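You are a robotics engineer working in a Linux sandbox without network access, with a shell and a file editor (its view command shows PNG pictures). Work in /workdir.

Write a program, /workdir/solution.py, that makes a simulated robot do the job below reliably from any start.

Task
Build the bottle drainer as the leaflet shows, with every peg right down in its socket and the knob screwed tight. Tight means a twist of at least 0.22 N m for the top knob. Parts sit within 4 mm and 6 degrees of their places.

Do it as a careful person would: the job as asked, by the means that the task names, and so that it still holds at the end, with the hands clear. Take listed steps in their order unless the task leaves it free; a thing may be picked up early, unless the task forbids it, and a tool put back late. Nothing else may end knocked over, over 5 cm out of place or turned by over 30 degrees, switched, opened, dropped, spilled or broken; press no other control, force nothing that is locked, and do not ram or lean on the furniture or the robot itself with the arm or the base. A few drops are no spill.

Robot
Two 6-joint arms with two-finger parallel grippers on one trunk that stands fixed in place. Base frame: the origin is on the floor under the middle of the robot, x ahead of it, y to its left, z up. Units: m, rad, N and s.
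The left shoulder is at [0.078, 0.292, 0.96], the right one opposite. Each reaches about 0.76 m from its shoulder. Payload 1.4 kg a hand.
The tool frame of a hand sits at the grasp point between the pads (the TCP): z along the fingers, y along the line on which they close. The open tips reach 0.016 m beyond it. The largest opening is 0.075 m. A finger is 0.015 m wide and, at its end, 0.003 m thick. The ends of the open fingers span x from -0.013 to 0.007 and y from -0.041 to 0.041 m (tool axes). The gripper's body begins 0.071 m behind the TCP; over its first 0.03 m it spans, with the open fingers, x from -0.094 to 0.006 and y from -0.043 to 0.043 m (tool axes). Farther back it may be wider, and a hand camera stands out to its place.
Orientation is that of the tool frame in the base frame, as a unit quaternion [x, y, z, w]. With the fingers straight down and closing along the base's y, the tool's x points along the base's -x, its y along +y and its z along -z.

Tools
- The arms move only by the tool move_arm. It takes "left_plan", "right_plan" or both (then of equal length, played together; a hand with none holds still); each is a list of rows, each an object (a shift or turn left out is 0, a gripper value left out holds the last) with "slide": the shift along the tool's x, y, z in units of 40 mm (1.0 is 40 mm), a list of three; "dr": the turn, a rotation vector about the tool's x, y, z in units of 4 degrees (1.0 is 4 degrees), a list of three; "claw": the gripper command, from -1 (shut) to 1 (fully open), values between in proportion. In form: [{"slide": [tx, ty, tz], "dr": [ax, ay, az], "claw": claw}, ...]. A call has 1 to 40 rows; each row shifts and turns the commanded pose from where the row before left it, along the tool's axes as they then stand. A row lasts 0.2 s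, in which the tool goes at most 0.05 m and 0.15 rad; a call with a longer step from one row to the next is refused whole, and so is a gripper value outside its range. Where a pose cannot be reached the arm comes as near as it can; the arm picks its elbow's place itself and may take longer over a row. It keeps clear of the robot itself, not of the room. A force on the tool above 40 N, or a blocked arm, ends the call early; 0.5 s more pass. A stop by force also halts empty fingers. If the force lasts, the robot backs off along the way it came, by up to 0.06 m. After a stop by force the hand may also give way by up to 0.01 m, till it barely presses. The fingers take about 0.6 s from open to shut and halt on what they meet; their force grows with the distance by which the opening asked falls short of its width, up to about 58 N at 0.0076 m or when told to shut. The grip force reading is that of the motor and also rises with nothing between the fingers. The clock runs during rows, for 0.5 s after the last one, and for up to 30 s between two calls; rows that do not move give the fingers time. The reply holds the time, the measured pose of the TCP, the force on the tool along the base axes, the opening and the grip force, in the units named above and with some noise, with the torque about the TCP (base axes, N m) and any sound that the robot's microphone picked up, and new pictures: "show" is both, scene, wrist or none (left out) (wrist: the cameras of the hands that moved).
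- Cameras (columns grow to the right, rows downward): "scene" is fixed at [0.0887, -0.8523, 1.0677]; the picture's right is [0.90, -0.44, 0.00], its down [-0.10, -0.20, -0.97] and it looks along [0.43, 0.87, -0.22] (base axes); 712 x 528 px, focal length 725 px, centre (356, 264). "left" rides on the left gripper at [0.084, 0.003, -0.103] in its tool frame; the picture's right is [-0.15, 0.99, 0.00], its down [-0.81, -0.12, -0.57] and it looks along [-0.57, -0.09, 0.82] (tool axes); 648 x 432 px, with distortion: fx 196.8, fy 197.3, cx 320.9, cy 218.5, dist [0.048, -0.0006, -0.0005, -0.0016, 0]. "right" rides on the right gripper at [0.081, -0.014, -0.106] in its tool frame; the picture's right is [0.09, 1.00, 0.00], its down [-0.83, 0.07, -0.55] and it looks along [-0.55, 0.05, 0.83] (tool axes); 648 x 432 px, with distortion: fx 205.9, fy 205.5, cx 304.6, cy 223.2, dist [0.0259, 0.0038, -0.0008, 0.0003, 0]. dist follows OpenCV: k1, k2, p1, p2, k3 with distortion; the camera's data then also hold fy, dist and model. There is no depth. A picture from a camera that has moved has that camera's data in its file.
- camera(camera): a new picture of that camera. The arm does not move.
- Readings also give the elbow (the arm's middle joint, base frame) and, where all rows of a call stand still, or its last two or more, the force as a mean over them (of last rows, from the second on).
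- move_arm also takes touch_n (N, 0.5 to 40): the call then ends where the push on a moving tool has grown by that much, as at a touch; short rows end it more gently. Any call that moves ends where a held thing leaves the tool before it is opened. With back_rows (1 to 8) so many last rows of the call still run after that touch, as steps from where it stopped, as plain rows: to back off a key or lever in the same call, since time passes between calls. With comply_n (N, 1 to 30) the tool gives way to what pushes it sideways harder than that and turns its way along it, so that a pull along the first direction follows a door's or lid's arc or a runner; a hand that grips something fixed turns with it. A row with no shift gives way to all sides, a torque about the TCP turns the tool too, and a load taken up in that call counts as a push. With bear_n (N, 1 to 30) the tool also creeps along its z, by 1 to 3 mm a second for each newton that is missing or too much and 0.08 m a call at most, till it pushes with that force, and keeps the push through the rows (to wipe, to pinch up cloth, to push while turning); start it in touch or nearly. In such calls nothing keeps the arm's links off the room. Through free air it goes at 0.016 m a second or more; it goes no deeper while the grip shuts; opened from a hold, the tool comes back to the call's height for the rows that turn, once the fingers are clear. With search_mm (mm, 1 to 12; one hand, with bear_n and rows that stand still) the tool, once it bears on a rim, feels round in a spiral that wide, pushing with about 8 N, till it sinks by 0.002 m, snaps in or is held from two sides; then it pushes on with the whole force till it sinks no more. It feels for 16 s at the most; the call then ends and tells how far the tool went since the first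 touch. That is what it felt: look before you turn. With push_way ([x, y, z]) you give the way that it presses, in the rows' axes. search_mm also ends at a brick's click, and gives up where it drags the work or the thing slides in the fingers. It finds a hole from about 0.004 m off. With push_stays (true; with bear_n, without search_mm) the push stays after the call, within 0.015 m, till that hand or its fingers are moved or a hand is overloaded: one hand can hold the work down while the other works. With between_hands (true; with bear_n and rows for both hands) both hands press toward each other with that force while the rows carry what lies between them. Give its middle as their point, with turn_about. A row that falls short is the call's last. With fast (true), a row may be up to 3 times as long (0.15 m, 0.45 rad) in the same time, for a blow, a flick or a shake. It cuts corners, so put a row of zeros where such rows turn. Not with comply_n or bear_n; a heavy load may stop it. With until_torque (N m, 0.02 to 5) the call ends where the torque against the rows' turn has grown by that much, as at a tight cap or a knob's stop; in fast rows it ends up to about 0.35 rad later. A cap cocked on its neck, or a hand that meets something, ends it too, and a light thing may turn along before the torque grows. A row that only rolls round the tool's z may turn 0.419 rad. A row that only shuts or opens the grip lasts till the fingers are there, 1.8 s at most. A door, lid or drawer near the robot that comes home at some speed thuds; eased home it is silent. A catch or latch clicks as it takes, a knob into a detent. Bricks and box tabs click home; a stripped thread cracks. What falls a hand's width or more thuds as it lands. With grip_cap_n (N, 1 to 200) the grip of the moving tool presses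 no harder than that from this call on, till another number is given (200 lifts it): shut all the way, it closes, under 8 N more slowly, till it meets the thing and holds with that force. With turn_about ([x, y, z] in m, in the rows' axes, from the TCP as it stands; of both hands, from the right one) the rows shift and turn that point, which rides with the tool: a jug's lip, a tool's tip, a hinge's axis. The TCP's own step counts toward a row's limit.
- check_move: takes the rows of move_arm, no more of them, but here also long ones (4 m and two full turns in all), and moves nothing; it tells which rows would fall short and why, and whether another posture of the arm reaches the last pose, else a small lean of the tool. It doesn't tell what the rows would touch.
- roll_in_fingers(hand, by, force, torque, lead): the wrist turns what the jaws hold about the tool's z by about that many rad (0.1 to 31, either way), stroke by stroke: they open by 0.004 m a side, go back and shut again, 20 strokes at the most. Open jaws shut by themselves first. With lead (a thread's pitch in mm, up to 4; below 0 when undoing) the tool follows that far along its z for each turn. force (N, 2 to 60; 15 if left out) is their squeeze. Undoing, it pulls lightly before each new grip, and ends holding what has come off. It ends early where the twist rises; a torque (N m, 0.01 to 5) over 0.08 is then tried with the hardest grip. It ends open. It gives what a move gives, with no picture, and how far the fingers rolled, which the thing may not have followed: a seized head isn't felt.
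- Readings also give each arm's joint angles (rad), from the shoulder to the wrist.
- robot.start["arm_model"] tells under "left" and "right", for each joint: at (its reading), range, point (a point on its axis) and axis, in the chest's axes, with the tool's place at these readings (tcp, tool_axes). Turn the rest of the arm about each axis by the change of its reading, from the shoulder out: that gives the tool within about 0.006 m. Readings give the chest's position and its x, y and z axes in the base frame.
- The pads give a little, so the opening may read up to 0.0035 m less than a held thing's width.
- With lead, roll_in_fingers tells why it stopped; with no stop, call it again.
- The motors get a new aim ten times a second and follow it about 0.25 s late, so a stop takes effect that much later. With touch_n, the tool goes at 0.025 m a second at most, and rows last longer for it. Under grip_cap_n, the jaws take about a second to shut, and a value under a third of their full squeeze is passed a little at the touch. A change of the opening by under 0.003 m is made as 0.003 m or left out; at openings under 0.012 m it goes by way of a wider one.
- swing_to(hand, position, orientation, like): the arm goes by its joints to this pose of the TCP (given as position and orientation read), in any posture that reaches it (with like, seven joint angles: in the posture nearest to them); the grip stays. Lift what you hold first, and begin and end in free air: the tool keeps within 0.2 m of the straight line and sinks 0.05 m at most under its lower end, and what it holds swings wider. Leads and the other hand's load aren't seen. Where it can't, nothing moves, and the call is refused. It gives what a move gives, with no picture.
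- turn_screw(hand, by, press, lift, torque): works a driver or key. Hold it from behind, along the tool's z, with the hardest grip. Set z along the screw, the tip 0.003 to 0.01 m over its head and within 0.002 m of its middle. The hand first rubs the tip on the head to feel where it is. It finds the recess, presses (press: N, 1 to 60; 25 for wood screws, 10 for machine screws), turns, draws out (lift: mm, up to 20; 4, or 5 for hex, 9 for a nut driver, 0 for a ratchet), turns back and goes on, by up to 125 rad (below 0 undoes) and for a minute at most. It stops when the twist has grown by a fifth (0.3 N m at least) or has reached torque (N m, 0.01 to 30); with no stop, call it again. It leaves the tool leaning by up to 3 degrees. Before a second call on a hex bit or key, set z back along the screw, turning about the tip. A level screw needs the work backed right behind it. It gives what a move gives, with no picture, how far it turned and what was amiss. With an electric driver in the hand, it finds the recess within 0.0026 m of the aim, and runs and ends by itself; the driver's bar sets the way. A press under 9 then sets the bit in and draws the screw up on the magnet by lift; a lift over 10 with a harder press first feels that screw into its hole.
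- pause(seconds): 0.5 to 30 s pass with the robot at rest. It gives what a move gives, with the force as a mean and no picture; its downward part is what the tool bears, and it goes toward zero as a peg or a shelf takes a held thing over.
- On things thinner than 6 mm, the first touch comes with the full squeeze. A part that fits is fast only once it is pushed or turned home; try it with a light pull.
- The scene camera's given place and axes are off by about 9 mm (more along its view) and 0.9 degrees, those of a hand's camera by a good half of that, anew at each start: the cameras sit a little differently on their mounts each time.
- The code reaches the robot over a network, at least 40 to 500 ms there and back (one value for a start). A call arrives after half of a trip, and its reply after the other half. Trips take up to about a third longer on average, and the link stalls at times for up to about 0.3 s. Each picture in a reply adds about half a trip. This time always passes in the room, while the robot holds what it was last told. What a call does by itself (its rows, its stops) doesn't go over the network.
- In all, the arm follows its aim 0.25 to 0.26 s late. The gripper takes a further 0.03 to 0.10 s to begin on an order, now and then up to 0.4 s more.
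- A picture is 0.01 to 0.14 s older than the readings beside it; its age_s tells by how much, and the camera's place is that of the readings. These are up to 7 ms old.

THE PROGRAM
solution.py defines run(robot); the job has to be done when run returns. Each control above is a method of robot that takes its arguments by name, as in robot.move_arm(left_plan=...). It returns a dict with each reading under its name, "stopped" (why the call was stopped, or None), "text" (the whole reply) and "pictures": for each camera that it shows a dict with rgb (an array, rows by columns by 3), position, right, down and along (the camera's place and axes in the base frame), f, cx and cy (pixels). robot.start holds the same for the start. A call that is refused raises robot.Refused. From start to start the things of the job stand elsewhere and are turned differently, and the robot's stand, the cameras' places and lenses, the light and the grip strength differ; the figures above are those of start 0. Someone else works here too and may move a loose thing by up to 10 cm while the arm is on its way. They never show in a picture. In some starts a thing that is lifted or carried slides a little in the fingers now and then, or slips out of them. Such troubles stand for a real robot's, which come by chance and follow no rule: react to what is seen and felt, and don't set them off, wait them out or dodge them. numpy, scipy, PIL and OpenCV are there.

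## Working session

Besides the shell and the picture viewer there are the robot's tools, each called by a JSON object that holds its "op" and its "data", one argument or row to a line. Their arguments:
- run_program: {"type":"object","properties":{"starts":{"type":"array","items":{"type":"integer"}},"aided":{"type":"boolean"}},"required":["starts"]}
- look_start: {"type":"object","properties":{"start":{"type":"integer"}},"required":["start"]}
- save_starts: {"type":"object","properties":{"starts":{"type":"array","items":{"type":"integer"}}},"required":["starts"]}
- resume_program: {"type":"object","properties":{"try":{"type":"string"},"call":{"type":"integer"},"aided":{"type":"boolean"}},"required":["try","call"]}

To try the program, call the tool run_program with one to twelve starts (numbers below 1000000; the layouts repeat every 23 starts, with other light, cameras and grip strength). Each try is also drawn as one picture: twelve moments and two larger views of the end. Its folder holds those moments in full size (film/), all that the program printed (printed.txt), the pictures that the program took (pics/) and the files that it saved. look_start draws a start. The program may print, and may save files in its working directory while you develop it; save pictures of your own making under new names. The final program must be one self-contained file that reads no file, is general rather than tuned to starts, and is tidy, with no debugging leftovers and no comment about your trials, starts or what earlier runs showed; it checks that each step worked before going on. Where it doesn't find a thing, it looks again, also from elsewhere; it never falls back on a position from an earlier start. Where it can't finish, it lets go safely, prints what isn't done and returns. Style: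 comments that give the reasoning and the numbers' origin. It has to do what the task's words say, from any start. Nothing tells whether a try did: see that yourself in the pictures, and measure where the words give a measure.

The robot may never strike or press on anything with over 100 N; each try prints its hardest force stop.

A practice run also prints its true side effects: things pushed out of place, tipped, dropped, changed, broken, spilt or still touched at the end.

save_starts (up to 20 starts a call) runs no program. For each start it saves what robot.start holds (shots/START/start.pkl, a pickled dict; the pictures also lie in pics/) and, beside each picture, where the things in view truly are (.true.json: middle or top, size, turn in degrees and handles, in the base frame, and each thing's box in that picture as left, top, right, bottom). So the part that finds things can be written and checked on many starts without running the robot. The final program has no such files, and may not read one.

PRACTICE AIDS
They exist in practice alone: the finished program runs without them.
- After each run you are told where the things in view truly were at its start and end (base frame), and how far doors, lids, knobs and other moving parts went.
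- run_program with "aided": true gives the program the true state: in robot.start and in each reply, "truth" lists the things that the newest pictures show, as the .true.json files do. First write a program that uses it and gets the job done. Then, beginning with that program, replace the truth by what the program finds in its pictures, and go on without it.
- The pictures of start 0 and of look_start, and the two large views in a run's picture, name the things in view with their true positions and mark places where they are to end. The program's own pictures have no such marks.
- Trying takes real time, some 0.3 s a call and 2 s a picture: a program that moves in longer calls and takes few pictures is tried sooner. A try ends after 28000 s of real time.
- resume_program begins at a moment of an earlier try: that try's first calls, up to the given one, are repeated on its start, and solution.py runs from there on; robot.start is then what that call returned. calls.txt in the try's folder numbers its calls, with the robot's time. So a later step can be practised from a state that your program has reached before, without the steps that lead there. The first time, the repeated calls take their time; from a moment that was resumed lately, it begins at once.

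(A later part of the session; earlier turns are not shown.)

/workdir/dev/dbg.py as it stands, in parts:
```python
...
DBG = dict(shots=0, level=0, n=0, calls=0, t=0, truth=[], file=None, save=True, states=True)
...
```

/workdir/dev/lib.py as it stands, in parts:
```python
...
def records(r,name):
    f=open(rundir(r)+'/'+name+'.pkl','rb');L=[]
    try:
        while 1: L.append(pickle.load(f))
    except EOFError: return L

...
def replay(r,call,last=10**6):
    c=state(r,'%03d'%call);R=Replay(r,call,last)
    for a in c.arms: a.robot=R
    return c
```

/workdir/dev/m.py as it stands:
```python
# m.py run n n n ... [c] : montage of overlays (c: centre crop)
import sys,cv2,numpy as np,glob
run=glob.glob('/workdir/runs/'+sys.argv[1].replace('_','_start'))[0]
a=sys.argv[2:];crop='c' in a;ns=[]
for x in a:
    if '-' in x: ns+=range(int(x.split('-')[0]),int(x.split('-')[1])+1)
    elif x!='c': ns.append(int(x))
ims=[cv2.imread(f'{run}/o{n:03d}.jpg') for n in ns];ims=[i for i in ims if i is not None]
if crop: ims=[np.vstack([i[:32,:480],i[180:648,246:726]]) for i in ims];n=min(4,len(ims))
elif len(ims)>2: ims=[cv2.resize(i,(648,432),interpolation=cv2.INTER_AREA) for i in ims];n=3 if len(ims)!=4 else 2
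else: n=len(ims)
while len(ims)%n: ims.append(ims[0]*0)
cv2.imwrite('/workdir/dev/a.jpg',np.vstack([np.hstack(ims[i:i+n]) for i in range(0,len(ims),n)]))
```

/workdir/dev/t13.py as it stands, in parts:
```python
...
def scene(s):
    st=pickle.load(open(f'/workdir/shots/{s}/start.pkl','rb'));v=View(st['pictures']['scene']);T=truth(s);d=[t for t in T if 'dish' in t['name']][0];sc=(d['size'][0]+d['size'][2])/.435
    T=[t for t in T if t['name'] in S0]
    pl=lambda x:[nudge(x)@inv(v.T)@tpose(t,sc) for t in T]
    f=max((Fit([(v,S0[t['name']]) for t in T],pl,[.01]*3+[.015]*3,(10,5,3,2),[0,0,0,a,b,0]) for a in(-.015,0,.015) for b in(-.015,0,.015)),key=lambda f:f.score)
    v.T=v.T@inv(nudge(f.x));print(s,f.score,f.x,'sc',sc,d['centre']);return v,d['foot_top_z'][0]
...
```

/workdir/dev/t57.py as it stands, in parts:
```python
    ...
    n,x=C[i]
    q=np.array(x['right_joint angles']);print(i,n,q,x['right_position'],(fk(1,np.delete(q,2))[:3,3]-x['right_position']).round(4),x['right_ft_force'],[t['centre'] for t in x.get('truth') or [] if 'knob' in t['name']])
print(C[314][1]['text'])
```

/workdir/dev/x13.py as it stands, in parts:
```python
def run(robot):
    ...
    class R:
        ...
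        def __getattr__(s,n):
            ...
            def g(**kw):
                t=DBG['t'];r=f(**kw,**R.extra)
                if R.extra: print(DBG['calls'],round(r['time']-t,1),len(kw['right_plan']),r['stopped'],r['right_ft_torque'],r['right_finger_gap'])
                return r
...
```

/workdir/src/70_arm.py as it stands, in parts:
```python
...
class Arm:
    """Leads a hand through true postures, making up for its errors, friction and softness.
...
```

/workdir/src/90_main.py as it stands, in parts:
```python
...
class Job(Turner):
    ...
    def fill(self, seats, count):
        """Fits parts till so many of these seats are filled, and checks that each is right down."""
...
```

```bash
cd /workdir/dev && cat v.sh; W=230 bash v.sh 043_208 1 22 | head -120
```

```text
#!/bin/bash
# v.sh run fromP toP [extra exclude]
sed -n "/^P$2 /,/^P$3 /p" /workdir/runs/${1/_/_start}/dbg.txt | grep -v -E "cand|LAG|option|key |fingers 0${4:+|$4}" | sed 's/ z 0\..*//; s/  */ /g; s/\[ /[/g; s/\. / /g; s/ \]/]/g' | cut -c1-${W:-150}
P1 c28 t83 right look_at<find_key<persist [0.6 -1.4 0.8] dis 0.75/248 gre 0.50/257 red 0.49/167 spa 0.68/42 rac 0.79/355
 likeliest dish [133, 136, 137, 136, 146, 135]
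done find the post 82.6
 costs [np.float64(2.1)] ('right', 60)
 better place [0 0 0 0 0 0 0 0 0 0 0 0 0 0 0 0 0 0 0 0 0 0 0 0 0 0 0 0 0.]
P2 c30 t91 right confirm<grasp<take [1.6 -2.5 -0.5] gre 0.63/384 red 0.46/238 spa 0.61/26
P3 c32 t94 right confirm<close_in<grasp [1.1 -2 -0.3] dis 0.15/5 gre 0.63/265 red 0.58/214 spa 0.49/18
 at grasp [2.6 -1.4 -0.5]
 shut 0.0319 0.029
P4 c35 t99 right watch<lift<fetch [0.4 -0.4 -0] gre 0.57/251 red 0.59/244 spa 0.66/27
 in hand [41.4 -0.4 33.7] [-0.871 0.003 -0.492] x [0.2 -0.4 -0.4 -223.1 10.1 -130.6] gap 0.0317
 second try 1 True [169.926 0.678] [157.164 0.612]
P5 c37 t106 right watch<enter<fill [-0.3 0.4 -0.1] dis 0.66/100 gre 0.70/251 red 0.55/215 spa 0.76/54 rac 0.86/195
 in hand [41.1 -0.2 34] [-0.866 0.002 -0.5] x [-0.1 -0.2 -0.1 -241.5 0.9 -141.8] gap 0.0317
 second try 1 False [177.558 0.705] [194.207 0.759]
 at 30 [-0.1 3.5 28.2]
P6 c39 t108 right watch<enter<fill [-0.4 0.8 -0.2] dis 0.69/117 gre 0.69/251 red 0.57/215 spa 0.77/54 rac 0.85/213
 in hand [41.1 -0.1 34] [-0.866 0.002 -0.5] x [-0.1 -0.1 -0.1 -241.6 1.3 -141.4] gap 0.0317
 second try 1 False [174.421 0.694] [191.406 0.75]
 at 10 [0.6 0.8 13]
 near [0.5 0.6 8.1]
 near [-0.1 0.1 4]
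 near [-0.5 0.5 2.2]
 in [-0 -0 -4.1] [-0.1 0.3 -0] [-0.2 0.2 -1.4]
 in [-0.5 0.2 -5.6] [-0.1 0.2 -0] [1.4 1.4 -2.5]
 in [-0.5 0.1 -5.7] [-0.1 0.1 -0] [1.4 1 -2.3]
 in [0.1 0.4 -7.8] [0.1 -0.2 0.3] [0.2 -0.3 -1.4]
 in [-0.5 -0.9 -31.6] [-0.2 0.4 -0.1] [-0.3 -0.4 -0.8]
 lowered [31.4 -17.8 -122.6] 179.2 [-12.3 -3.7 9.5]
 second try 19 False [303.792 0.589] [331.452 0.638]
P7 c50 t127 right release<fill<<lambda> [-0.1 0.2 -0.8] dis! 0.21/472 gre 0.14/297 red 0.47/190 spa 0.73/43 rac 0.65/280
 vs truth dis [-16.6 -17.2 0.8] 7.3; gre [-16.6 -16.2 0.2] 7.3; red [1 -1.6 0] -0.5; spa [1.4 -0.9 0.2]
 likeliest green hub [-30, -20, -31, -39, -35, -40]
 proud 4.7 0.23 277 0.6
 likeliest green hub [-27, -18, -29, -36, -29, -40, -35, -33, -34, -30, -31, -27, -22, -20, -18, -18, -11, -7, -11, -11, -3, -3, -4, -1, 0, 0, 0, 0, 0, 0, 0, 0, 0, 0, 0]
 proud 155.3 0.0 0 4.0
 second try 19 False [392.138 0.706] [426.18 0.762]
P8 c53 t138 right look_at<settle<fill [-0.6 0.7 -0.5] dis! 0.19/706 gre 0.16/402 red 0.50/128 spa 0.67/11 rac 0.77/415
 likeliest green hub [-48, -53, -42, -53, -52, -58]
 proud 9.7 0.2 403 0.7
 likeliest green hub [-45, -48, -41, -40, -54, -54, -46, -46, -48, -55, -54, -61, -65, -65, -63, -63, -57, -51, -57, -43, -42, -37, -38, -31, -29, -32, -32, -24, -27, -22, -14, -15, -11, -7, -8]
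 proud 170.2 0.17 57 0.7
 second try 19 False [244.748 0.747] [267.379 0.808]
P9 c56 t158 left look_at<settle<fill [0.1 -0.8 -0.3] dis! 0.22/437 gre 0.14/217 rac 0.75/327
 likeliest green hub [-21, -30, -38, -36, -36, -38]
 proud -3.6 0.19 191 0.8
 likeliest green hub [-19, -29, -37, -38, -36, -45, -37, -41, -40, -41, -41, -41, -41, -39, -40, -36, -33, -31, -31, -28, -29, -23, -16, -14, -18, -16, -13, -13, -13, -10, -10, -15, -11, -12, -16]
 proud 152.1 0.17 78 0.8
 second try 19 True [428.762 0.501] [247.895 0.683]
P10 c59 t175 right look_at<settle<fill [5 -0.7 0.2] dis 0.48/643 gre 0.43/378 red 0.31/141 rac 0.57/212
 likeliest green hub [49, 50, 49, 50, -33, -46]
 proud 7.5 0.43 383 0.5
TROUBLE fit the green hub the green hub is not in its seat P 10 c 59 settle<fill<<lambda><persist
 second try 19 False [165.939 0.618] [182.991 0.668]
 found dish [0.534 -0.067] 0.57
P11 c61 t179 right look_at<seek<fetch [-0.9 0.4 -0.4] dis 0.57/358 red 0.45/76 rac 0.68/192
P12 c63 t183 right look_at<seek<fetch [-0 -0.1 -0.2] dis 0.53/355 red 0.44/33 spa 0.54/19 rac 0.73/113
P13 c65 t186 right look_at<seek<fetch [-0.1 0.2 0.1] dis 0.55/357 red 0.50/159 spa 0.72/40 rac 0.79/319 rac 0.81/426
P14 c67 t190 right look_at<seek<fetch [0.1 -0.2 -0.2] dis 0.58/436 spa 0.66/26 rac 0.78/228
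P15 c70 t202 left look_at<seek<fetch [0.1 0.1 -0.1] dis 0.69/37 red 0.50/172 spa 0.80/4 rac 0.81/411
P16 c72 t206 left look_at<seek<fetch [0.5 0.3 0.4] spa 0.91/4
P17 c74 t210 left look_at<seek<fetch [-0 1.1 0.5] dis 0.52/198 red 0.56/220 spa 0.76/82 rac 0.58/215 rac 0.76/561
P18 c76 t215 left look_at<seek<fetch [0.3 -0.7 0.2] dis 0.57/340 red 0.63/201 spa 0.87/79 rac 0.77/302 rac 0.86/288
P19 c78 t218 left look_at<seek<fetch [0.1 -0.1 -0] dis 0.58/179 red 0.45/93 rac 0.78/302 rac 0.78/257
P20 c81 t229 right look_at<seek<fetch [-0.2 -0.2 -0.2] dis 0.58/204 rac 0.79/275
P21 c83 t232 right look_at<seek<fetch [0.2 1.1 -0.4] rac 0.85/258
P22 c85 t238 right look_at<seek<fetch [0.5 -0.3 0.4] dis 0.50/419 red 0.39/118 spa 0.53/30 rac 0.86/217 rac 0.60/220
```

```bash
cd /workdir/dev && cat > t64.py <<'E'
from lib import *
r='043_208'
C=records(r,'calls')
for i in range(43,52):
    n,x=C[i]
    if n!='camera': print(i,n,x['time'],x['right_joint angles'],x['right_position'],x['right_ft_force'],x['right_ft_torque'],x['right_finger_gap'],x['stopped'])
c=replay(r,28,49)
old=Arm.rows
def rows(s,a,b):
    if DBG['calls']>=46: print('aim',b)
    return old(s,a,b)
Arm.rows=rows
DBG['level']=1
try: c.fill([c.stack[c.scene.green]],1)
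except End as e: print(e)
E
OMP_NUM_THREADS=1 python t64.py | cut -c1-220; python m.py 043_208 4-7
```

```text
43 move_arm 113.7 [0.492, 0.171, 0.0, 1.96, -0.103, 1.693, 0.047] [0.5087, -0.0798, 0.9959] [-0.2, 0.2, -1.4] [-0.01, 0.09, 0.0] 0.0317 None
44 move_arm 114.6 [0.492, 0.169, 0.0, 1.97, -0.113, 1.693, 0.047] [0.5082, -0.0801, 0.9945] [1.4, 1.4, -2.5] [-0.05, 0.03, -0.01] 0.0317 None
45 move_arm 115.6 [0.492, 0.169, 0.0, 1.97, -0.115, 1.693, 0.047] [0.5083, -0.0801, 0.9944] [1.4, 1.0, -2.3] [-0.02, 0.05, -0.03] 0.0317 None
46 move_arm 116.8 [0.492, 0.171, 0.0, 1.984, -0.136, 1.688, 0.044] [0.5079, -0.0795, 0.9919] [0.2, -0.3, -1.4] [-0.05, 0.01, 0.01] 0.0317 None
47 move_arm 119.3 [0.496, 0.211, 0.0, 2.026, -0.208, 1.693, 0.049] [0.5087, -0.0785, 0.9685] [-0.3, -0.4, -0.8] [0.0, 0.04, 0.04] 0.0315 None
48 move_arm 125.3 [0.513, 0.545, 0.0, 2.213, -0.922, 1.705, 0.023] [0.5265, -0.0621, 0.8759] [-12.3, -3.7, 9.5] [-0.09, -0.24, 0.13] 0.0286 None
49 move_arm 126.7 [0.511, 0.55, 0.0, 2.217, -0.918, 1.709, 0.021] [0.5251, -0.0639, 0.8713] [-1.1, -0.1, 1.1] [0.01, 0.02, -0.02] 0.0437 None
51 move_arm 134.2 [0.51, 0.267, 0.0, 2.098, -0.531, 1.702, 0.023] [0.527, -0.0628, 0.9771] [0.0, -0.2, -1.4] [0.01, -0.07, -0.01] 0.0437 None
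   costs [np.float64(2.1)] ('right', 60)
   better place [0. 0. 0. 0. 0. 0. 0. 0. 0. 0. 0. 0. 0. 0. 0. 0. 0. 0. 0. 0. 0. 0. 0. 0. 0. 0. 0. 0. 0.]
P22 c30 t0 right confirm<grasp<take [ 1.6 -2.5 -0.5] gre 0.63/384 red 0.46/238 spa 0.61/26 z 0.7189 s 1.036
P23 c32 t0 right confirm<close_in<grasp [ 1.1 -2.  -0.3] dis 0.15/5 gre 0.63/265 red 0.58/214 spa 0.49/18 z 0.7189 s 1.036
   at grasp [ 2.6 -1.4 -0.5]
   shut 0.0319 0.029
P24 c35 t0 right watch<lift<fetch [ 0.4 -0.4 -0. ] gre 0.57/251 red 0.59/244 spa 0.66/27 z 0.7188 s 1.036
   in hand [41.4 -0.4 33.7] [-0.871  0.003 -0.492] x [   0.2   -0.4   -0.4 -223.1   10.1 -130.6] gap 0.0317
   second try 1 True [169.926   0.678] [157.164   0.612]
P25 c37 t0 right watch<enter<fill [-0.4  0.1 -0.1] dis 0.66/100 gre 0.70/251 red 0.55/215 spa 0.76/54 rac 0.86/196 z 0.7189 s 1.036
   in hand [41.1 -0.2 34.1] [-0.866  0.002 -0.5  ] x [  -0.1   -0.2   -0.1 -241.5    0.8 -141.8] gap 0.0317
   second try 1 False [177.549   0.705] [194.249   0.759]
   at 30 [-0.1  3.5 28.2]
P26 c39 t0 right watch<enter<fill [-0.3  1.2 -0.2] dis 0.69/117 gre 0.69/251 red 0.57/215 spa 0.77/54 rac 0.85/212 z 0.7189 s 1.036
   in hand [41.1 -0.1 34. ] [-0.866  0.002 -0.5  ] x [  -0.1   -0.1   -0.1 -241.6    1.3 -141.4] gap 0.0317
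   second try 1 False [174.428   0.694] [191.384   0.75 ]
   at 10 [ 0.6  0.7 13. ]
   near [0.6 0.7 8.1]
   near [0.  0.2 3.9]
   near [-0.3  0.7  2.1]
   in [ 0.1  0.1 -4.1] [-0.1  0.3 -0. ] [-0.2  0.2 -1.4]
   in [-0.4  0.4 -5.7] [-0.1  0.2 -0. ] [ 1.4  1.4 -2.5]
   in [-0.3  0.2 -5.8] [-0.1  0.1 -0. ] [ 1.4  1.  -2.3]
   in [ 0.3  0.6 -8. ] [ 0.1 -0.2  0.3] [ 0.2 -0.3 -1.4]
aim [ 0.487  0.177  1.984 -0.191  1.691  0.043]
aim [ 0.487  0.181  1.989 -0.2    1.695  0.045]
aim [ 0.487  0.184  1.995 -0.209  1.697  0.046]
aim [ 0.487  0.188  2.    -0.218  1.699  0.048]
aim [ 0.488  0.192  2.006 -0.226  1.701  0.049]
aim [ 0.488  0.196  2.011 -0.235  1.702  0.05 ]
aim [ 0.488  0.2    2.017 -0.244  1.703  0.051]
aim [ 0.488  0.204  2.022 -0.253  1.704  0.051]
aim [ 0.488  0.208  2.027 -0.261  1.705  0.052]
   in [  0.7   0.6 -31.6] [-0.2  0.4  0.1] [-0.3 -0.4 -0.8]
aim [ 0.49   0.225  2.034 -0.278  1.704  0.052]
aim [ 0.49   0.235  2.048 -0.302  1.703  0.052]
aim [ 0.49   0.246  2.061 -0.326  1.703  0.051]
aim [ 0.49   0.257  2.074 -0.351  1.702  0.051]
aim [ 0.49   0.269  2.086 -0.375  1.702  0.051]
aim [ 0.49   0.281  2.097 -0.399  1.701  0.051]
aim [ 0.491  0.294  2.109 -0.423  1.701  0.051]
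aim [ 0.491  0.308  2.119 -0.447  1.7    0.05 ]
aim [ 0.491  0.322  2.129 -0.472  1.7    0.05 ]
aim [ 0.491  0.336  2.139 -0.496  1.699  0.05 ]
aim [ 0.491  0.351  2.148 -0.52   1.699  0.05 ]
aim [ 0.491  0.366  2.156 -0.544  1.699  0.049]
aim [ 0.491  0.382  2.164 -0.568  1.698  0.049]
aim [ 0.492  0.399  2.172 -0.592  1.698  0.049]
aim [ 0.492  0.416  2.178 -0.616  1.698  0.049]
aim [ 0.492  0.433  2.185 -0.64   1.697  0.049]
aim [ 0.492  0.451  2.19  -0.663  1.697  0.048]
aim [ 0.492  0.469  2.196 -0.687  1.696  0.048]
aim [ 0.492  0.487  2.2   -0.71   1.696  0.048]
aim [ 0.492  0.506  2.204 -0.733  1.696  0.048]
aim [ 0.493  0.526  2.208 -0.756  1.696  0.048]
aim [ 0.493  0.546  2.21  -0.779  1.695  0.048]
aim [ 0.493  0.566  2.213 -0.801  1.695  0.047]
aim [ 0.493  0.586  2.214 -0.823  1.695  0.047]
aim [ 0.493  0.607  2.215 -0.845  1.695  0.047]
   lowered [  31.3  -17.9 -122.6] 179.2 [-12.3  -3.7   9.5]
aim [ 0.507  0.561  2.216 -0.91   1.696  0.028]
aim [ 0.507  0.561  2.216 -0.91   1.696  0.028]
aim [ 0.507  0.561  2.216 -0.91   1.696  0.028]
(49, 'move_arm')
```

View /workdir/dev/a.jpg

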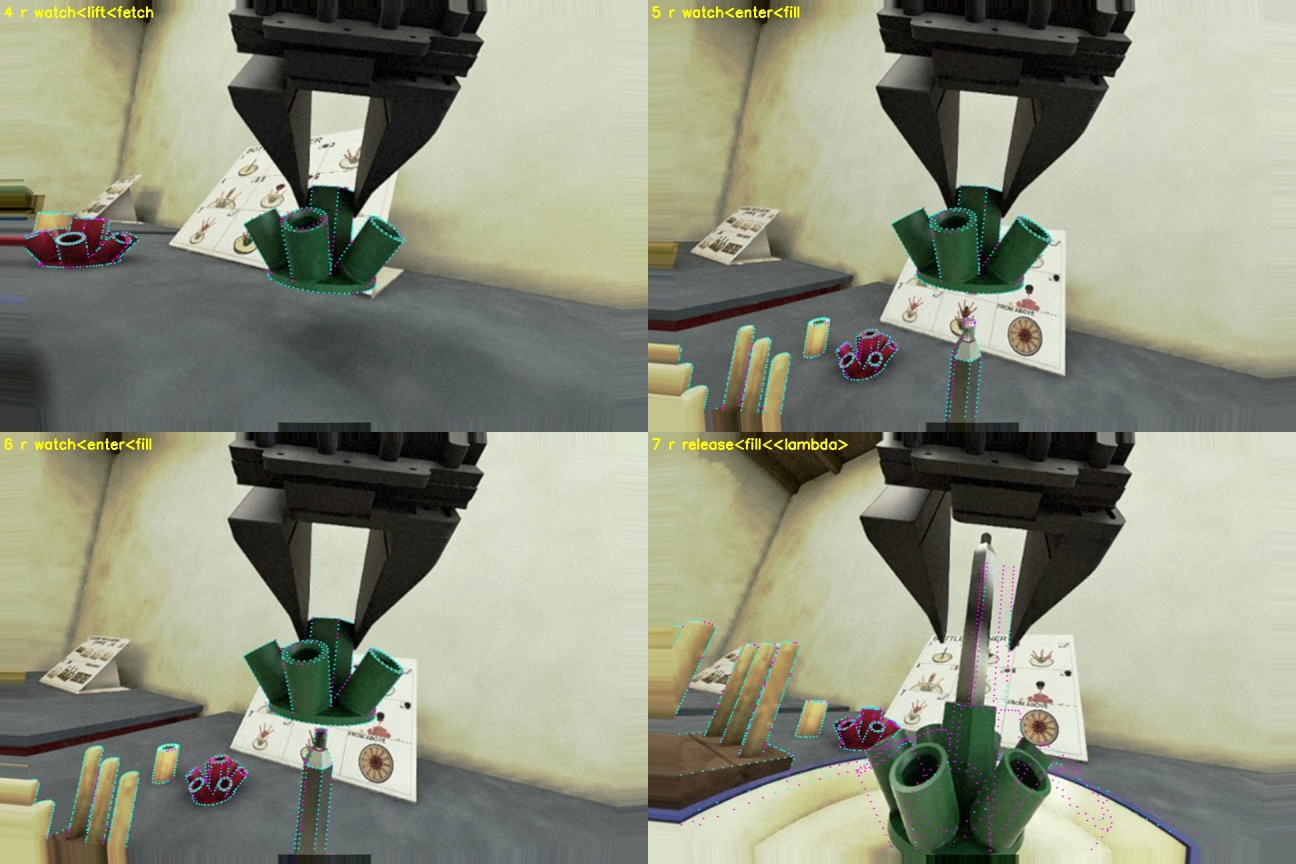

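```bash
cd /workdir/dev && grep -nE "TROUBLE|done" ../runs/043_start214/dbg.txt | tail -22 | cut -c1-150; sed -n '/^P7 /,/^P11 /p' ../runs/043_start208/dbg.txt | grep -E "cand|^P" | cut -c1-150; sed -n '/^P6 /,/^P7 /p' ../runs/043_start208/dbg.txt | grep -E "cand|^P" | cut -c1-150
```

```text
1314:done fit the knob 763.2
1588:done screw the knob tight 1162.0
1632:done fit peg 1 in the red hub 1208.5
1679:done fit peg 2 in the red hub 1257.7
1725:done fit peg 3 in the red hub 1312.5
1771:done fit peg 4 in the red hub 1368.0
1892:done fit peg 5 in the red hub 1577.9
1927:TROUBLE fit peg 6 in the red hub the peg did not go in P 181 c 802 enter<fill<persist
1957:TROUBLE fit peg 6 in the red hub the peg did not go in P 185 c 821 enter<fill<persist
1987:TROUBLE fit peg 6 in the red hub the peg did not go in P 189 c 840 enter<fill<persist
2017:TROUBLE fit peg 6 in the red hub the peg did not go in P 193 c 859 enter<fill<persist
2053:TROUBLE fit peg 6 in the red hub the peg couldn't be fitted as it sat in the fingers P 198 c 882 fill<persist
2088:TROUBLE fit peg 6 in the red hub the peg did not go in P 203 c 902 enter<fill<persist
2118:TROUBLE fit peg 6 in the red hub the peg did not go in P 207 c 921 enter<fill<persist
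2148:TROUBLE fit peg 6 in the red hub the peg did not go in P 211 c 940 enter<fill<persist
2178:TROUBLE fit peg 6 in the red hub the peg did not go in P 215 c 959 enter<fill<persist
2214:TROUBLE fit peg 6 in the red hub the peg couldn't be fitted as it sat in the fingers P 220 c 982 fill<persist
2249:TROUBLE fit peg 6 in the red hub the peg did not go in P 225 c 1002 enter<fill<persist
2279:TROUBLE fit peg 6 in the red hub the peg did not go in P 229 c 1022 enter<fill<persist
2299:TROUBLE put down what is held the peg did not go in P 231 c 1034 enter<set_down<persist
2325:done put down what is held 2202.4
2327:done clear the hands away 2207.9
P7 c50 t127 right release<fill<<lambda> [-0.1  0.2 -0.8] dis! 0.21/472 gre 0.14/297 red 0.47/190 spa 0.73/43 rac 0.65/280 z 0.7187 s 1.036
   cand dish [0.866 0.198] 0.52 0.19 170.0 True
   cand dish [0.866 0.198] 0.52 0.18 192.0 True
   cand dish [0.866 0.198] 0.52 0.19 185.0 True
   cand dish [ 0.554 -0.042] 0.48 0.24 564.0 True
   cand dish [ 0.554 -0.042] 0.48 0.22 571.0 True
   cand dish [ 0.554 -0.042] 0.48 0.26 638.0 True
   cand dish [ 0.518 -0.082] 0.6 0.23 712.0 True
   cand dish [ 0.518 -0.082] 0.6 0.21 709.0 True
   cand dish [ 0.518 -0.082] 0.6 0.22 726.0 True
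   cand dish [ 0.518 -0.082] 0.6 0.18 706.0 True
   cand dish [ 0.518 -0.082] 0.6 0.22 723.0 True
   cand knob [0.5   0.066] 0.86 0.12 56.0 True
   cand knob [0.704 0.12 ] 0.71 0.2 20.0 True
   cand knob [0.668 0.186] 0.68 0.26 19.0 True
   cand knob [0.542 0.072] 0.52 0.17 46.0 True
P8 c53 t138 right look_at<settle<fill [-0.6  0.7 -0.5] dis! 0.19/706 gre 0.16/402 red 0.50/128 spa 0.67/11 rac 0.77/415 z 0.7187 s 1.036
   cand dish [ 0.518 -0.082] 0.6 0.26 468.0 True
   cand dish [ 0.518 -0.082] 0.6 0.2 421.0 True
   cand dish [ 0.518 -0.082] 0.6 0.24 434.0 True
   cand dish [ 0.518 -0.082] 0.6 0.25 423.0 True
   cand dish [ 0.518 -0.082] 0.6 0.24 411.0 False
   cand knob [ 0.776 -0.096] 0.6 0.15 23.0 False
   cand knob [ 0.794 -0.636] 0.55 0.36 10.0 True
   cand knob [ 0.512 -0.288] 0.54 0.27 39.0 True
   cand knob [ 0.824 -0.102] 0.52 0.2 11.0 False
P9 c56 t158 left look_at<settle<fill [ 0.1 -0.8 -0.3] dis! 0.22/437 gre 0.14/217 rac 0.75/327 z 0.7187 s 1.036
   cand red hub [0.686 0.15 ] 0.88 0.4 148.0 True
   cand red hub [0.686 0.15 ] 0.83 0.4 148.0 True
   cand red hub [0.686 0.15 ] 0.83 0.4 147.0 True
   cand red hub [0.686 0.144] 0.77 0.4 149.0 True
   cand red hub [0.752 0.21 ] 0.46 0.29 139.0 True
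   cand red hub [0.758 0.222] 0.45 0.41 148.0 True
   cand red hub [0.758 0.216] 0.44 0.41 148.0 True
   cand knob [0.638 0.492] 0.66 0.41 10.0 False
   cand knob [0.422 0.558] 0.63 0.35 15.0 True
   cand knob [0.464 0.516] 0.62 0.19 15.0 True
   cand knob [0.476 0.06 ] 0.52 0.25 39.0 True
P10 c59 t175 right look_at<settle<fill [ 5.  -0.7  0.2] dis 0.48/643 gre 0.43/378 red 0.31/141 rac 0.57/212 z 0.7186 s 1.035
   cand dish [ 0.536 -0.048] 0.72 0.57 359.0 True
   cand dish [ 0.536 -0.048] 0.72 0.57 359.0 True
   cand dish [ 0.536 -0.048] 0.72 0.57 359.0 True
   cand knob [ 0.536 -0.192] 0.58 0.15 50.0 True
   cand knob [0.428 0.636] 0.52 0.34 16.0 True
   cand knob [ 0.494 -0.18 ] 0.46 0.13 58.0 True
   cand knob [0.62  0.606] 0.4 0.3 12.0 True
P11 c61 t179 right look_at<seek<fetch [-0.9  0.4 -0.4] dis 0.57/358 red 0.45/76 rac 0.68/192 z 0.7186 s 1.035
P6 c39 t108 right watch<enter<fill [-0.4  0.8 -0.2] dis 0.69/117 gre 0.69/251 red 0.57/215 spa 0.77/54 rac 0.85/213 z 0.7189 s 1.036
   cand dish [0.848 0.204] 0.54 0.18 241.0 True
   cand dish [0.848 0.204] 0.54 0.19 241.0 True
   cand dish [0.848 0.204] 0.54 0.2 241.0 True
   cand dish [ 0.824 -0.132] 0.41 0.26 398.0 True
   cand dish [ 0.824 -0.132] 0.41 0.25 363.0 True
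   cand dish [ 0.824 -0.132] 0.41 0.26 401.0 True
   cand dish [ 0.518 -0.082] 0.6 0.31 464.0 True
   cand dish [ 0.518 -0.082] 0.6 0.26 411.0 True
   cand dish [ 0.518 -0.082] 0.6 0.3 449.0 True
   cand dish [ 0.518 -0.082] 0.6 0.35 464.0 True
   cand dish [ 0.518 -0.082] 0.6 0.27 518.0 True
   cand knob [0.842 0.426] 0.53 0.31 16.0 True
   cand knob [0.752 0.432] 0.49 0.32 18.0 True
   cand knob [0.614 0.438] 0.44 0.49 17.0 False
P7 c50 t127 right release<fill<<lambda> [-0.1  0.2 -0.8] dis! 0.21/472 gre 0.14/297 red 0.47/190 spa 0.73/43 rac 0.65/280 z 0.7187 s 1.036
```

```bash
cd /workdir/dev && W=330 bash v.sh 043_214 172 194 | grep -v "second try" | head -150; python m.py 043_214 178-181
```

```text
P172 c757 t1536 left confirm<close_in<grasp [0.1 0.4 -0.1] dis 0.69/725 gre 0.69/375 red 0.64/184 spa 0.75/34 rac 0.87/238 peg 0.79/32 peg 0.72/51 peg 0.08/15 peg 0.84/31 peg 0.84/81 peg 0.74/19 peg 0.86/9
 at grasp [1 -1.3 0.2]
 shut 0.012 0.0135
P173 c760 t1540 left watch<lift<fetch [-0 0.3 0.1] dis 0.67/914 gre 0.70/430 red 0.59/331 spa 0.82/47 rac 0.87/126 peg 0.91/21 peg 0.74/9 peg 0.66/75 peg 0.12/53 peg 0.75/64 peg 0.91/85 peg 0.87/72 peg 0.80/38 peg 0.79/43
 in hand [50 -0.1 87.6] [-0.497 0 -0.868] x [-0.4 -0.1 0.3 0.2 -5.4 -0.1] gap 0.012
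P174 c762 t1549 left watch<enter<fill [0.3 0.3 0.2] red 0.59/465 kno 0.81/33 rac 0.82/49 peg 0.76/40 peg 0.77/52 peg 0.16/87 peg 0.73/19 peg 0.79/42 peg 0.76/84 peg 0.91/9
 in hand [50 -0.1 87.6] [-0.498 0.001 -0.867] x [-0.3 -0.1 0.3 0.5 -3.5 -0.4] gap 0.012
 at 30 [4.2 3.3 27.8]
 tip 0.0
P175 c764 t1551 left watch<enter<fill [0.4 -1.1 0.2] red 0.54/464 spa 0.62/6 kno 0.72/34 rac 0.84/56 peg 0.97/7 peg 0.74/50 peg 0.91/6 peg 0.72/44 peg 0.15/89 peg 0.71/18 peg 0.77/41 peg 0.71/84 peg 0.89/16
 in hand [49.9 -0.1 87.7] [-0.498 0.001 -0.867] x [-0.4 -0.1 0.4 0.9 -3.9 -0.6] gap 0.012
 at 10 [4.5 3.7 9.1]
 near [-1.8 -0.7 7.3]
 near [1.3 -0.4 4.1]
 near [1.4 -0.4 2.6]
 near [-0.6 0.3 1.3]
 in [1 -0 -2.9] [-0.1 -0.2 0.1] [-1.4 2 -0.3]
 in [-0.4 0.2 -3.5] [0 0.1 -0.2] [-1.1 -0.5 0.7]
 in [0.9 0.5 -4.9] [0.1 -0.2 0] [-1.8 0.6 0.1]
 in [-0.2 -0.4 -7.8] [0 0.1 0] [-1.7 0.4 0.8]
 push 4 [-0.2 0 -14.7] 29.0 [0.2 -0.2 1.7]
 push 4 [0.2 -0.3 -21.7] 29.0 [0.1 0.3 1.2]
 push 4 [0.4 -0.5 -28.2] 29.0 [0 -0.2 1.7]
 push 4 [0.4 -0.1 -29.8] 29.0 [2.8 0.3 6.3]
 push 7 [-0.2 0 -29.8] 29.0 [2.1 -0.6 10.3]
 push 10 [-1.8 0.3 -29.9] 29.0 [1.5 -1.9 12.3]
P176 c781 t1575 left release<fill<persist [0 -0.2 0] dis 0.66/769 red 0.61/542 spa 0.56/22 kno 0.81/25 rac 0.88/68 peg 0.93/18 peg 0.81/69 peg 0.90/32 peg 0.67/35 peg 0.17/92 peg 0.68/15 peg 0.85/32 peg 0.87/89 peg 0.35/6 peg 0.75/45
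 vs truth dis [2.6 4.2 0.2] 0.6; gre [2.1 4.1 1] -0.1; red [2.2 4 0.5] 0.6; peg [2.1 3.8 1.2]; peg [57.3 -22.7 0.9]; peg [2.7 4.1 0.7]; peg [3.3 2.2 0.4]; peg [1.7 3.4 1.3]; peg [2.8 4.1 0.5]; peg [2.3 3.3 -0.1]; peg [1.9 4.2 0.7]; peg [1.4 4.3 0.4]; peg [2.4 3.9 0.8]; peg [2.4 4.4 0.2]; spa [2.4 4.1 0.6]
 likeliest peg [51, 43, 41, 40, 34, 34]
 proud -1.4 0.87 89 0.6
done fit peg 5 in the red hub 1577.9
 costs [np.float64(0.5)] ('left', 35)
P177 c784 t1584 left confirm<grasp<take [-0.4 0.8 0] dis 0.69/1000 gre 0.73/498 red 0.60/356 spa 0.75/51 kno 0.90/14 rac 0.92/122 peg 0.82/17 peg 0.72/18 peg 0.73/38 peg 0.17/70 peg 0.71/57 peg 0.89/84 peg 0.82/58 peg 0.79/63
P178 c786 t1587 left confirm<close_in<grasp [0.2 -1.5 0.2] dis 0.70/805 gre 0.72/429 red 0.66/219 spa 0.80/50 rac 0.83/148 peg 0.79/27 peg 0.76/31 peg 0.12/21 peg 0.83/42 peg 0.88/91 peg 0.79/43 peg 0.79/38
 at grasp [-0.3 -1.5 0.1]
 shut 0.012 0.0135
P179 c789 t1592 left watch<lift<fetch [0.1 -0 0] dis 0.69/976 gre 0.74/491 red 0.57/339 spa 0.82/51 kno 0.89/13 rac 0.88/32 peg 0.82/17 peg 0.75/16 peg 0.74/38 peg 0.17/68 peg 0.69/58 peg 0.88/95 peg 0.88/85 peg 0.81/56 peg 0.78/64
 in hand [58.5 0.2 84.3] [-0.566 -0.003 -0.824] x [-0.2 0.2 0.4 -2.2 -5.4 1.5] gap 0.012
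P180 c791 t1600 left watch<enter<fill [-0.2 0 -0.2] dis 0.68/500 red 0.64/309 kno 0.67/60 rac 0.84/139 peg 0.55/45 peg 0.85/50 peg 0.67/62 peg 0.73/50 peg 0.77/34 peg 0.81/96
 in hand [59 0.2 83.9] [-0.571 -0.003 -0.821] x [0.3 0.2 0.1 -2.4 0.5 1.2] gap 0.012
 at 30 [-6.5 -8.1 32.7]
 tip 0.4
P181 c793 t1603 left watch<enter<fill [0 -0.2 -0.1] dis 0.69/617 gre 0.77/138 red 0.64/376 kno 0.68/59 rac 0.84/138 peg 0.70/49 peg 0.88/68 peg 0.73/83 peg 0.74/47 peg 0.75/36 peg 0.08/18 peg 0.84/96
 in hand [59.2 0.3 83.8] [-0.572 -0.003 -0.82] x [0.5 0.3 0 -2.9 1.8 1.7] gap 0.012
 at 10 [-2.9 -10.7 8.1]
 near [1.1 -11 1.9]
 near [0.4 -11 1.3]
 near [1.6 -10.9 -0.6]
 near [1.1 -10.7 -0.3]
 near [1.1 -9.9 -0.4]
 in [1.2 -8.8 -0.8] [-1.1 -1.2 -0.8] [-3.5 1.1 4.1]
 in [0.6 -7.4 -0.8] [-1.1 -0.8 -0.8] [-3.8 0 5.3]
 in [0.8 -7.4 -1] [-1.2 -0.7 -0.9] [-5.1 2.2 4]
 in [0.5 -6.1 -1.3] [-1.1 -0.4 -0.7] [-3.8 -1.4 6.1]
TROUBLE fit peg 6 in the red hub the peg did not go in P 181 c 802 enter<fill<persist
P182 c806 t1636 right cross_check<fill<persist [0.5 -0.1 0.2] dis 0.68/394 gre 0.71/206 red 0.55/110 spa 0.57/5 rac 0.77/80 peg 0.85/31 peg 0.10/12 peg 0.61/53 peg 0.84/57 peg 0.83/42 peg 0.83/52
 likeliest peg [1, -1, -2, 35, 35, -8, -10]
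 crossed 0.96 54 [-0.1 -0 0.4] [0.1 3.6 -0.1]
P183 c807 t1636 left cross_check<fill<persist [0.3 -0.1 0.1] dis 0.66/1110 gre 0.65/419 red 0.58/456 spa 0.80/33 kno 0.80/18 rac 0.77/63 peg 0.72/41 peg 0.75/39 peg 0.68/41 peg 0.78/68 peg 0.18/55 peg 0.65/15 peg 0.56/33 peg 0.83/64 peg 0.80/98 peg 0.82/34 peg 0.75/58 peg 0.55/19
 in hand [63.5 0.2 80.4] [-0.62 -0.002 -0.785] x [-9.4 -0.2 8.1 -0.6 -115 -2.9] gap 0.012
P184 c810 t1651 left watch<enter<fill [0.5 -0.1 0.6] dis 0.73/422 red 0.71/260 kno 0.67/47 rac 0.86/131 peg 0.37/22 peg 0.90/52 peg 0.80/49 peg 0.78/80 peg 0.89/98
 in hand [63.2 -0 80.8] [-0.617 -0 -0.787] x [-9.6 -0.3 8.5 0.9 -119.1 -3.5] gap 0.012
 at 30 [11 -4.2 26.8]
P185 c812 t1654 left watch<enter<fill [-1 -0.8 -0.3] dis 0.73/441 red 0.71/272 kno 0.69/51 rac 0.86/132 peg 0.29/20 peg 0.89/56 peg 0.79/47 peg 0.79/83 peg 0.74/98
 in hand [63.3 -0.1 80.7] [-0.617 0.001 -0.787] x [-9.5 -0.5 8.4 2.1 -118.3 -3.9] gap 0.012
 at 10 [12.7 2.3 12.1]
 near [11.8 3.2 8.5]
 near [11.5 3.7 6.9]
 near [11.6 4.4 6.1]
 near [10.6 6 5]
 near [10.9 5.5 4.8]
 in [9.2 7.9 2.4] [1.6 1.1 -0.7] [0.1 -3 -0.4]
 in [9.5 7 -0.2] [1.5 1 -0.9] [1.5 -3.6 1]
 in [10.1 6.8 -1.2] [1.6 1 -1] [-0.6 -1.9 1.3]
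 in [9.8 7.1 -1] [1.6 1.1 -0.9] [-1.8 -0.9 2.1]
TROUBLE fit peg 6 in the red hub the peg did not go in P 185 c 821 enter<fill<persist
P186 c825 t1688 right cross_check<fill<persist [0.1 -0.1 0] dis 0.69/420 gre 0.71/218 red 0.56/118 spa 0.77/11 rac 0.76/81 peg 0.84/35 peg 0.05/12 peg 0.63/54 peg 0.96/53 peg 0.85/42 peg 0.84/52
 likeliest peg [-2, -1, 35, 36, 35, 10, -8]
 crossed 0.96 54 [0.1 -0 -0.2] [0.1 0.3 -0.1]
P187 c826 t1688 left cross_check<fill<persist [0.3 -0.2 0] dis 0.66/1113 gre 0.67/419 red 0.58/460 spa 0.74/33 kno 0.84/18 rac 0.79/66 peg 0.73/41 peg 0.77/38 peg 0.73/41 peg 0.72/68 peg 0.18/57 peg 0.59/15 peg 0.52/34 peg 0.84/63 peg 0.78/97 peg 0.82/34 peg 0.75/58 peg 0.64/19
 in hand [63.3 -0.1 80] [-0.619 0 -0.785] x [-0 0 -0.7 -0.3 2.4 0.3] gap 0.012
P188 c829 t1703 left watch<enter<fill [0.3 0 0.5] dis 0.72/424 red 0.69/260 kno 0.72/47 rac 0.84/131 peg 0.33/23 peg 0.88/52 peg 0.74/51 peg 0.77/80 peg 0.90/98
 in hand [63.4 -0.2 80.4] [-0.618 0.002 -0.786] x [0.1 -0.1 -0.3 0.8 0.9 -0.5] gap 0.012
 at 30 [10.7 -4.4 27.8]
P189 c831 t1706 left watch<enter<fill [-0.8 -1.2 -0.2] dis 0.74/425 red 0.72/261 kno 0.75/50 rac 0.86/133 peg 0.27/18 peg 0.88/54 peg 0.81/48 peg 0.80/84 peg 0.68/98
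 in hand [63.4 -0.2 80.6] [-0.617 0.002 -0.787] x [0.1 -0.1 -0.1 1 -0.4 -0.6] gap 0.012
 at 10 [12.1 3.8 14.6]
 near [11.4 4.7 12.2]
 near [10.3 6.6 11]
 near [8.6 9.4 8.4]
 near [8.5 8.8 7.4]
 near [8.3 8.9 7.5]
 in [8.7 9 2.9] [1.2 1.1 -0.7] [-0.7 -0.2 0.2]
 in [9.6 8.5 -0.6] [1.1 1 -0.9] [-0.7 -0.9 -0.6]
 in [8.9 8.4 -0.9] [1.3 1 -0.8] [-0.1 -0.1 -1.1]
 in [8.8 8.4 -1.2] [1.4 1.1 -0.8] [0.9 -2.8 -0.7]
TROUBLE fit peg 6 in the red hub the peg did not go in P 189 c 840 enter<fill<persist
P190 c844 t1739 right cross_check<fill<persist [0.3 -0.3 0.1] dis 0.61/788 gre 0.60/311 red 0.54/309 spa 0.63/25 kno 0.66/22 rac 0.77/75 peg 0.76/17 peg 0.66/37 peg 0.74/32 peg 0.47/12 peg 0.23/17 peg 0.53/34 peg 0.65/46 peg 0.73/37 peg 0.95/53 peg 0.57/26 peg 0.85/38 peg 0.55/12
 likeliest peg [-8, -2, 35, 35, 35, -5, -9]
 crossed 0.95 54 [0.7 -0 -0.2] [0.1 -0.3 -0]
P191 c845 t1739 left cross_check<fill<persist [0.4 -0 0.1] dis 0.66/1109 gre 0.67/415 red 0.58/460 spa 0.77/33 kno 0.80/18 rac 0.75/67 peg 0.74/40 peg 0.72/37 peg 0.72/41 peg 0.72/67 peg 0.18/59 peg 0.57/15 peg 0.53/35 peg 0.84/62 peg 0.77/97 peg 0.80/33 peg 0.73/57 peg 0.62/19
 in hand [62.7 -0.1 80.8] [-0.609 0.001 -0.793] x [14.3 0.1 -9.5 0.7 164.9 3.6] gap 0.012
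P192 c848 t1752 left watch<enter<fill [0.2 0.1 0.2] dis 0.70/521 red 0.63/341 kno 0.73/61 rac 0.84/138 peg 0.83/30 peg 0.90/52 peg 0.69/62 peg 0.76/48 peg 0.58/69 peg 0.71/97
 in hand [62.9 -0.1 80.9] [-0.611 -0 -0.792] x [14.5 0.1 -9.5 1 166.5 5.4] gap 0.012
 at 30 [5.5 -9.3 24.8]
P193 c850 t1754 left watch<enter<fill [-0.4 -0.9 -0.2] dis 0.68/571 red 0.62/377 kno 0.71/63 rac 0.82/138 peg 0.72/32 peg 0.86/59 peg 0.73/75 peg 0.72/47 peg 0.61/76 peg 0.86/98
 in hand [63.7 -0 80.3] [-0.617 -0.001 -0.787] x [15.2 0.2 -10 0.5 174.5 5.7] gap 0.012
 at 10 [8.8 -7.4 9.6]
 near [9.4 -6.3 3.3]
 near [9 -6.4 3]
 near [9.2 -6.5 2.4]
 near [9.1 -6 2.2]
 near [8.8 -5.3 1.8]
 in [8.4 -4.8 1.8] [-0.4 -0.4 -1.4] [-5.5 0.7 3.7]
 in [8.2 -4 1.6] [-0.4 -0.2 -1.6] [-6.1 0 5.6]
 in [8.4 -3.8 1.4] [-0.4 -0.1 -1.5] [-6.3 -1.5 6]
 in [8.1 -3.6 1.4] [-0.6 -0 -1.5] [-5.9 -0.7 5.7]
TROUBLE fit peg 6 in the red hub the peg did not go in P 193 c 859 enter<fill<persist
P194 c863 t1786 right cross_check<fill<persist [0.3 -0.5 0] dis 0.61/790 gre 0.60/311 red 0.55/310 spa 0.66/25 kno 0.57/22 rac 0.77/75 peg 0.78/17 peg 0.64/37 peg 0.72/32 peg 0.48/12 peg 0.36/17 peg 0.53/34 peg 0.65/46 peg 0.75/37 peg 0.94/53 peg 0.61/26 peg 0.85/38 peg 0.61/12
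```

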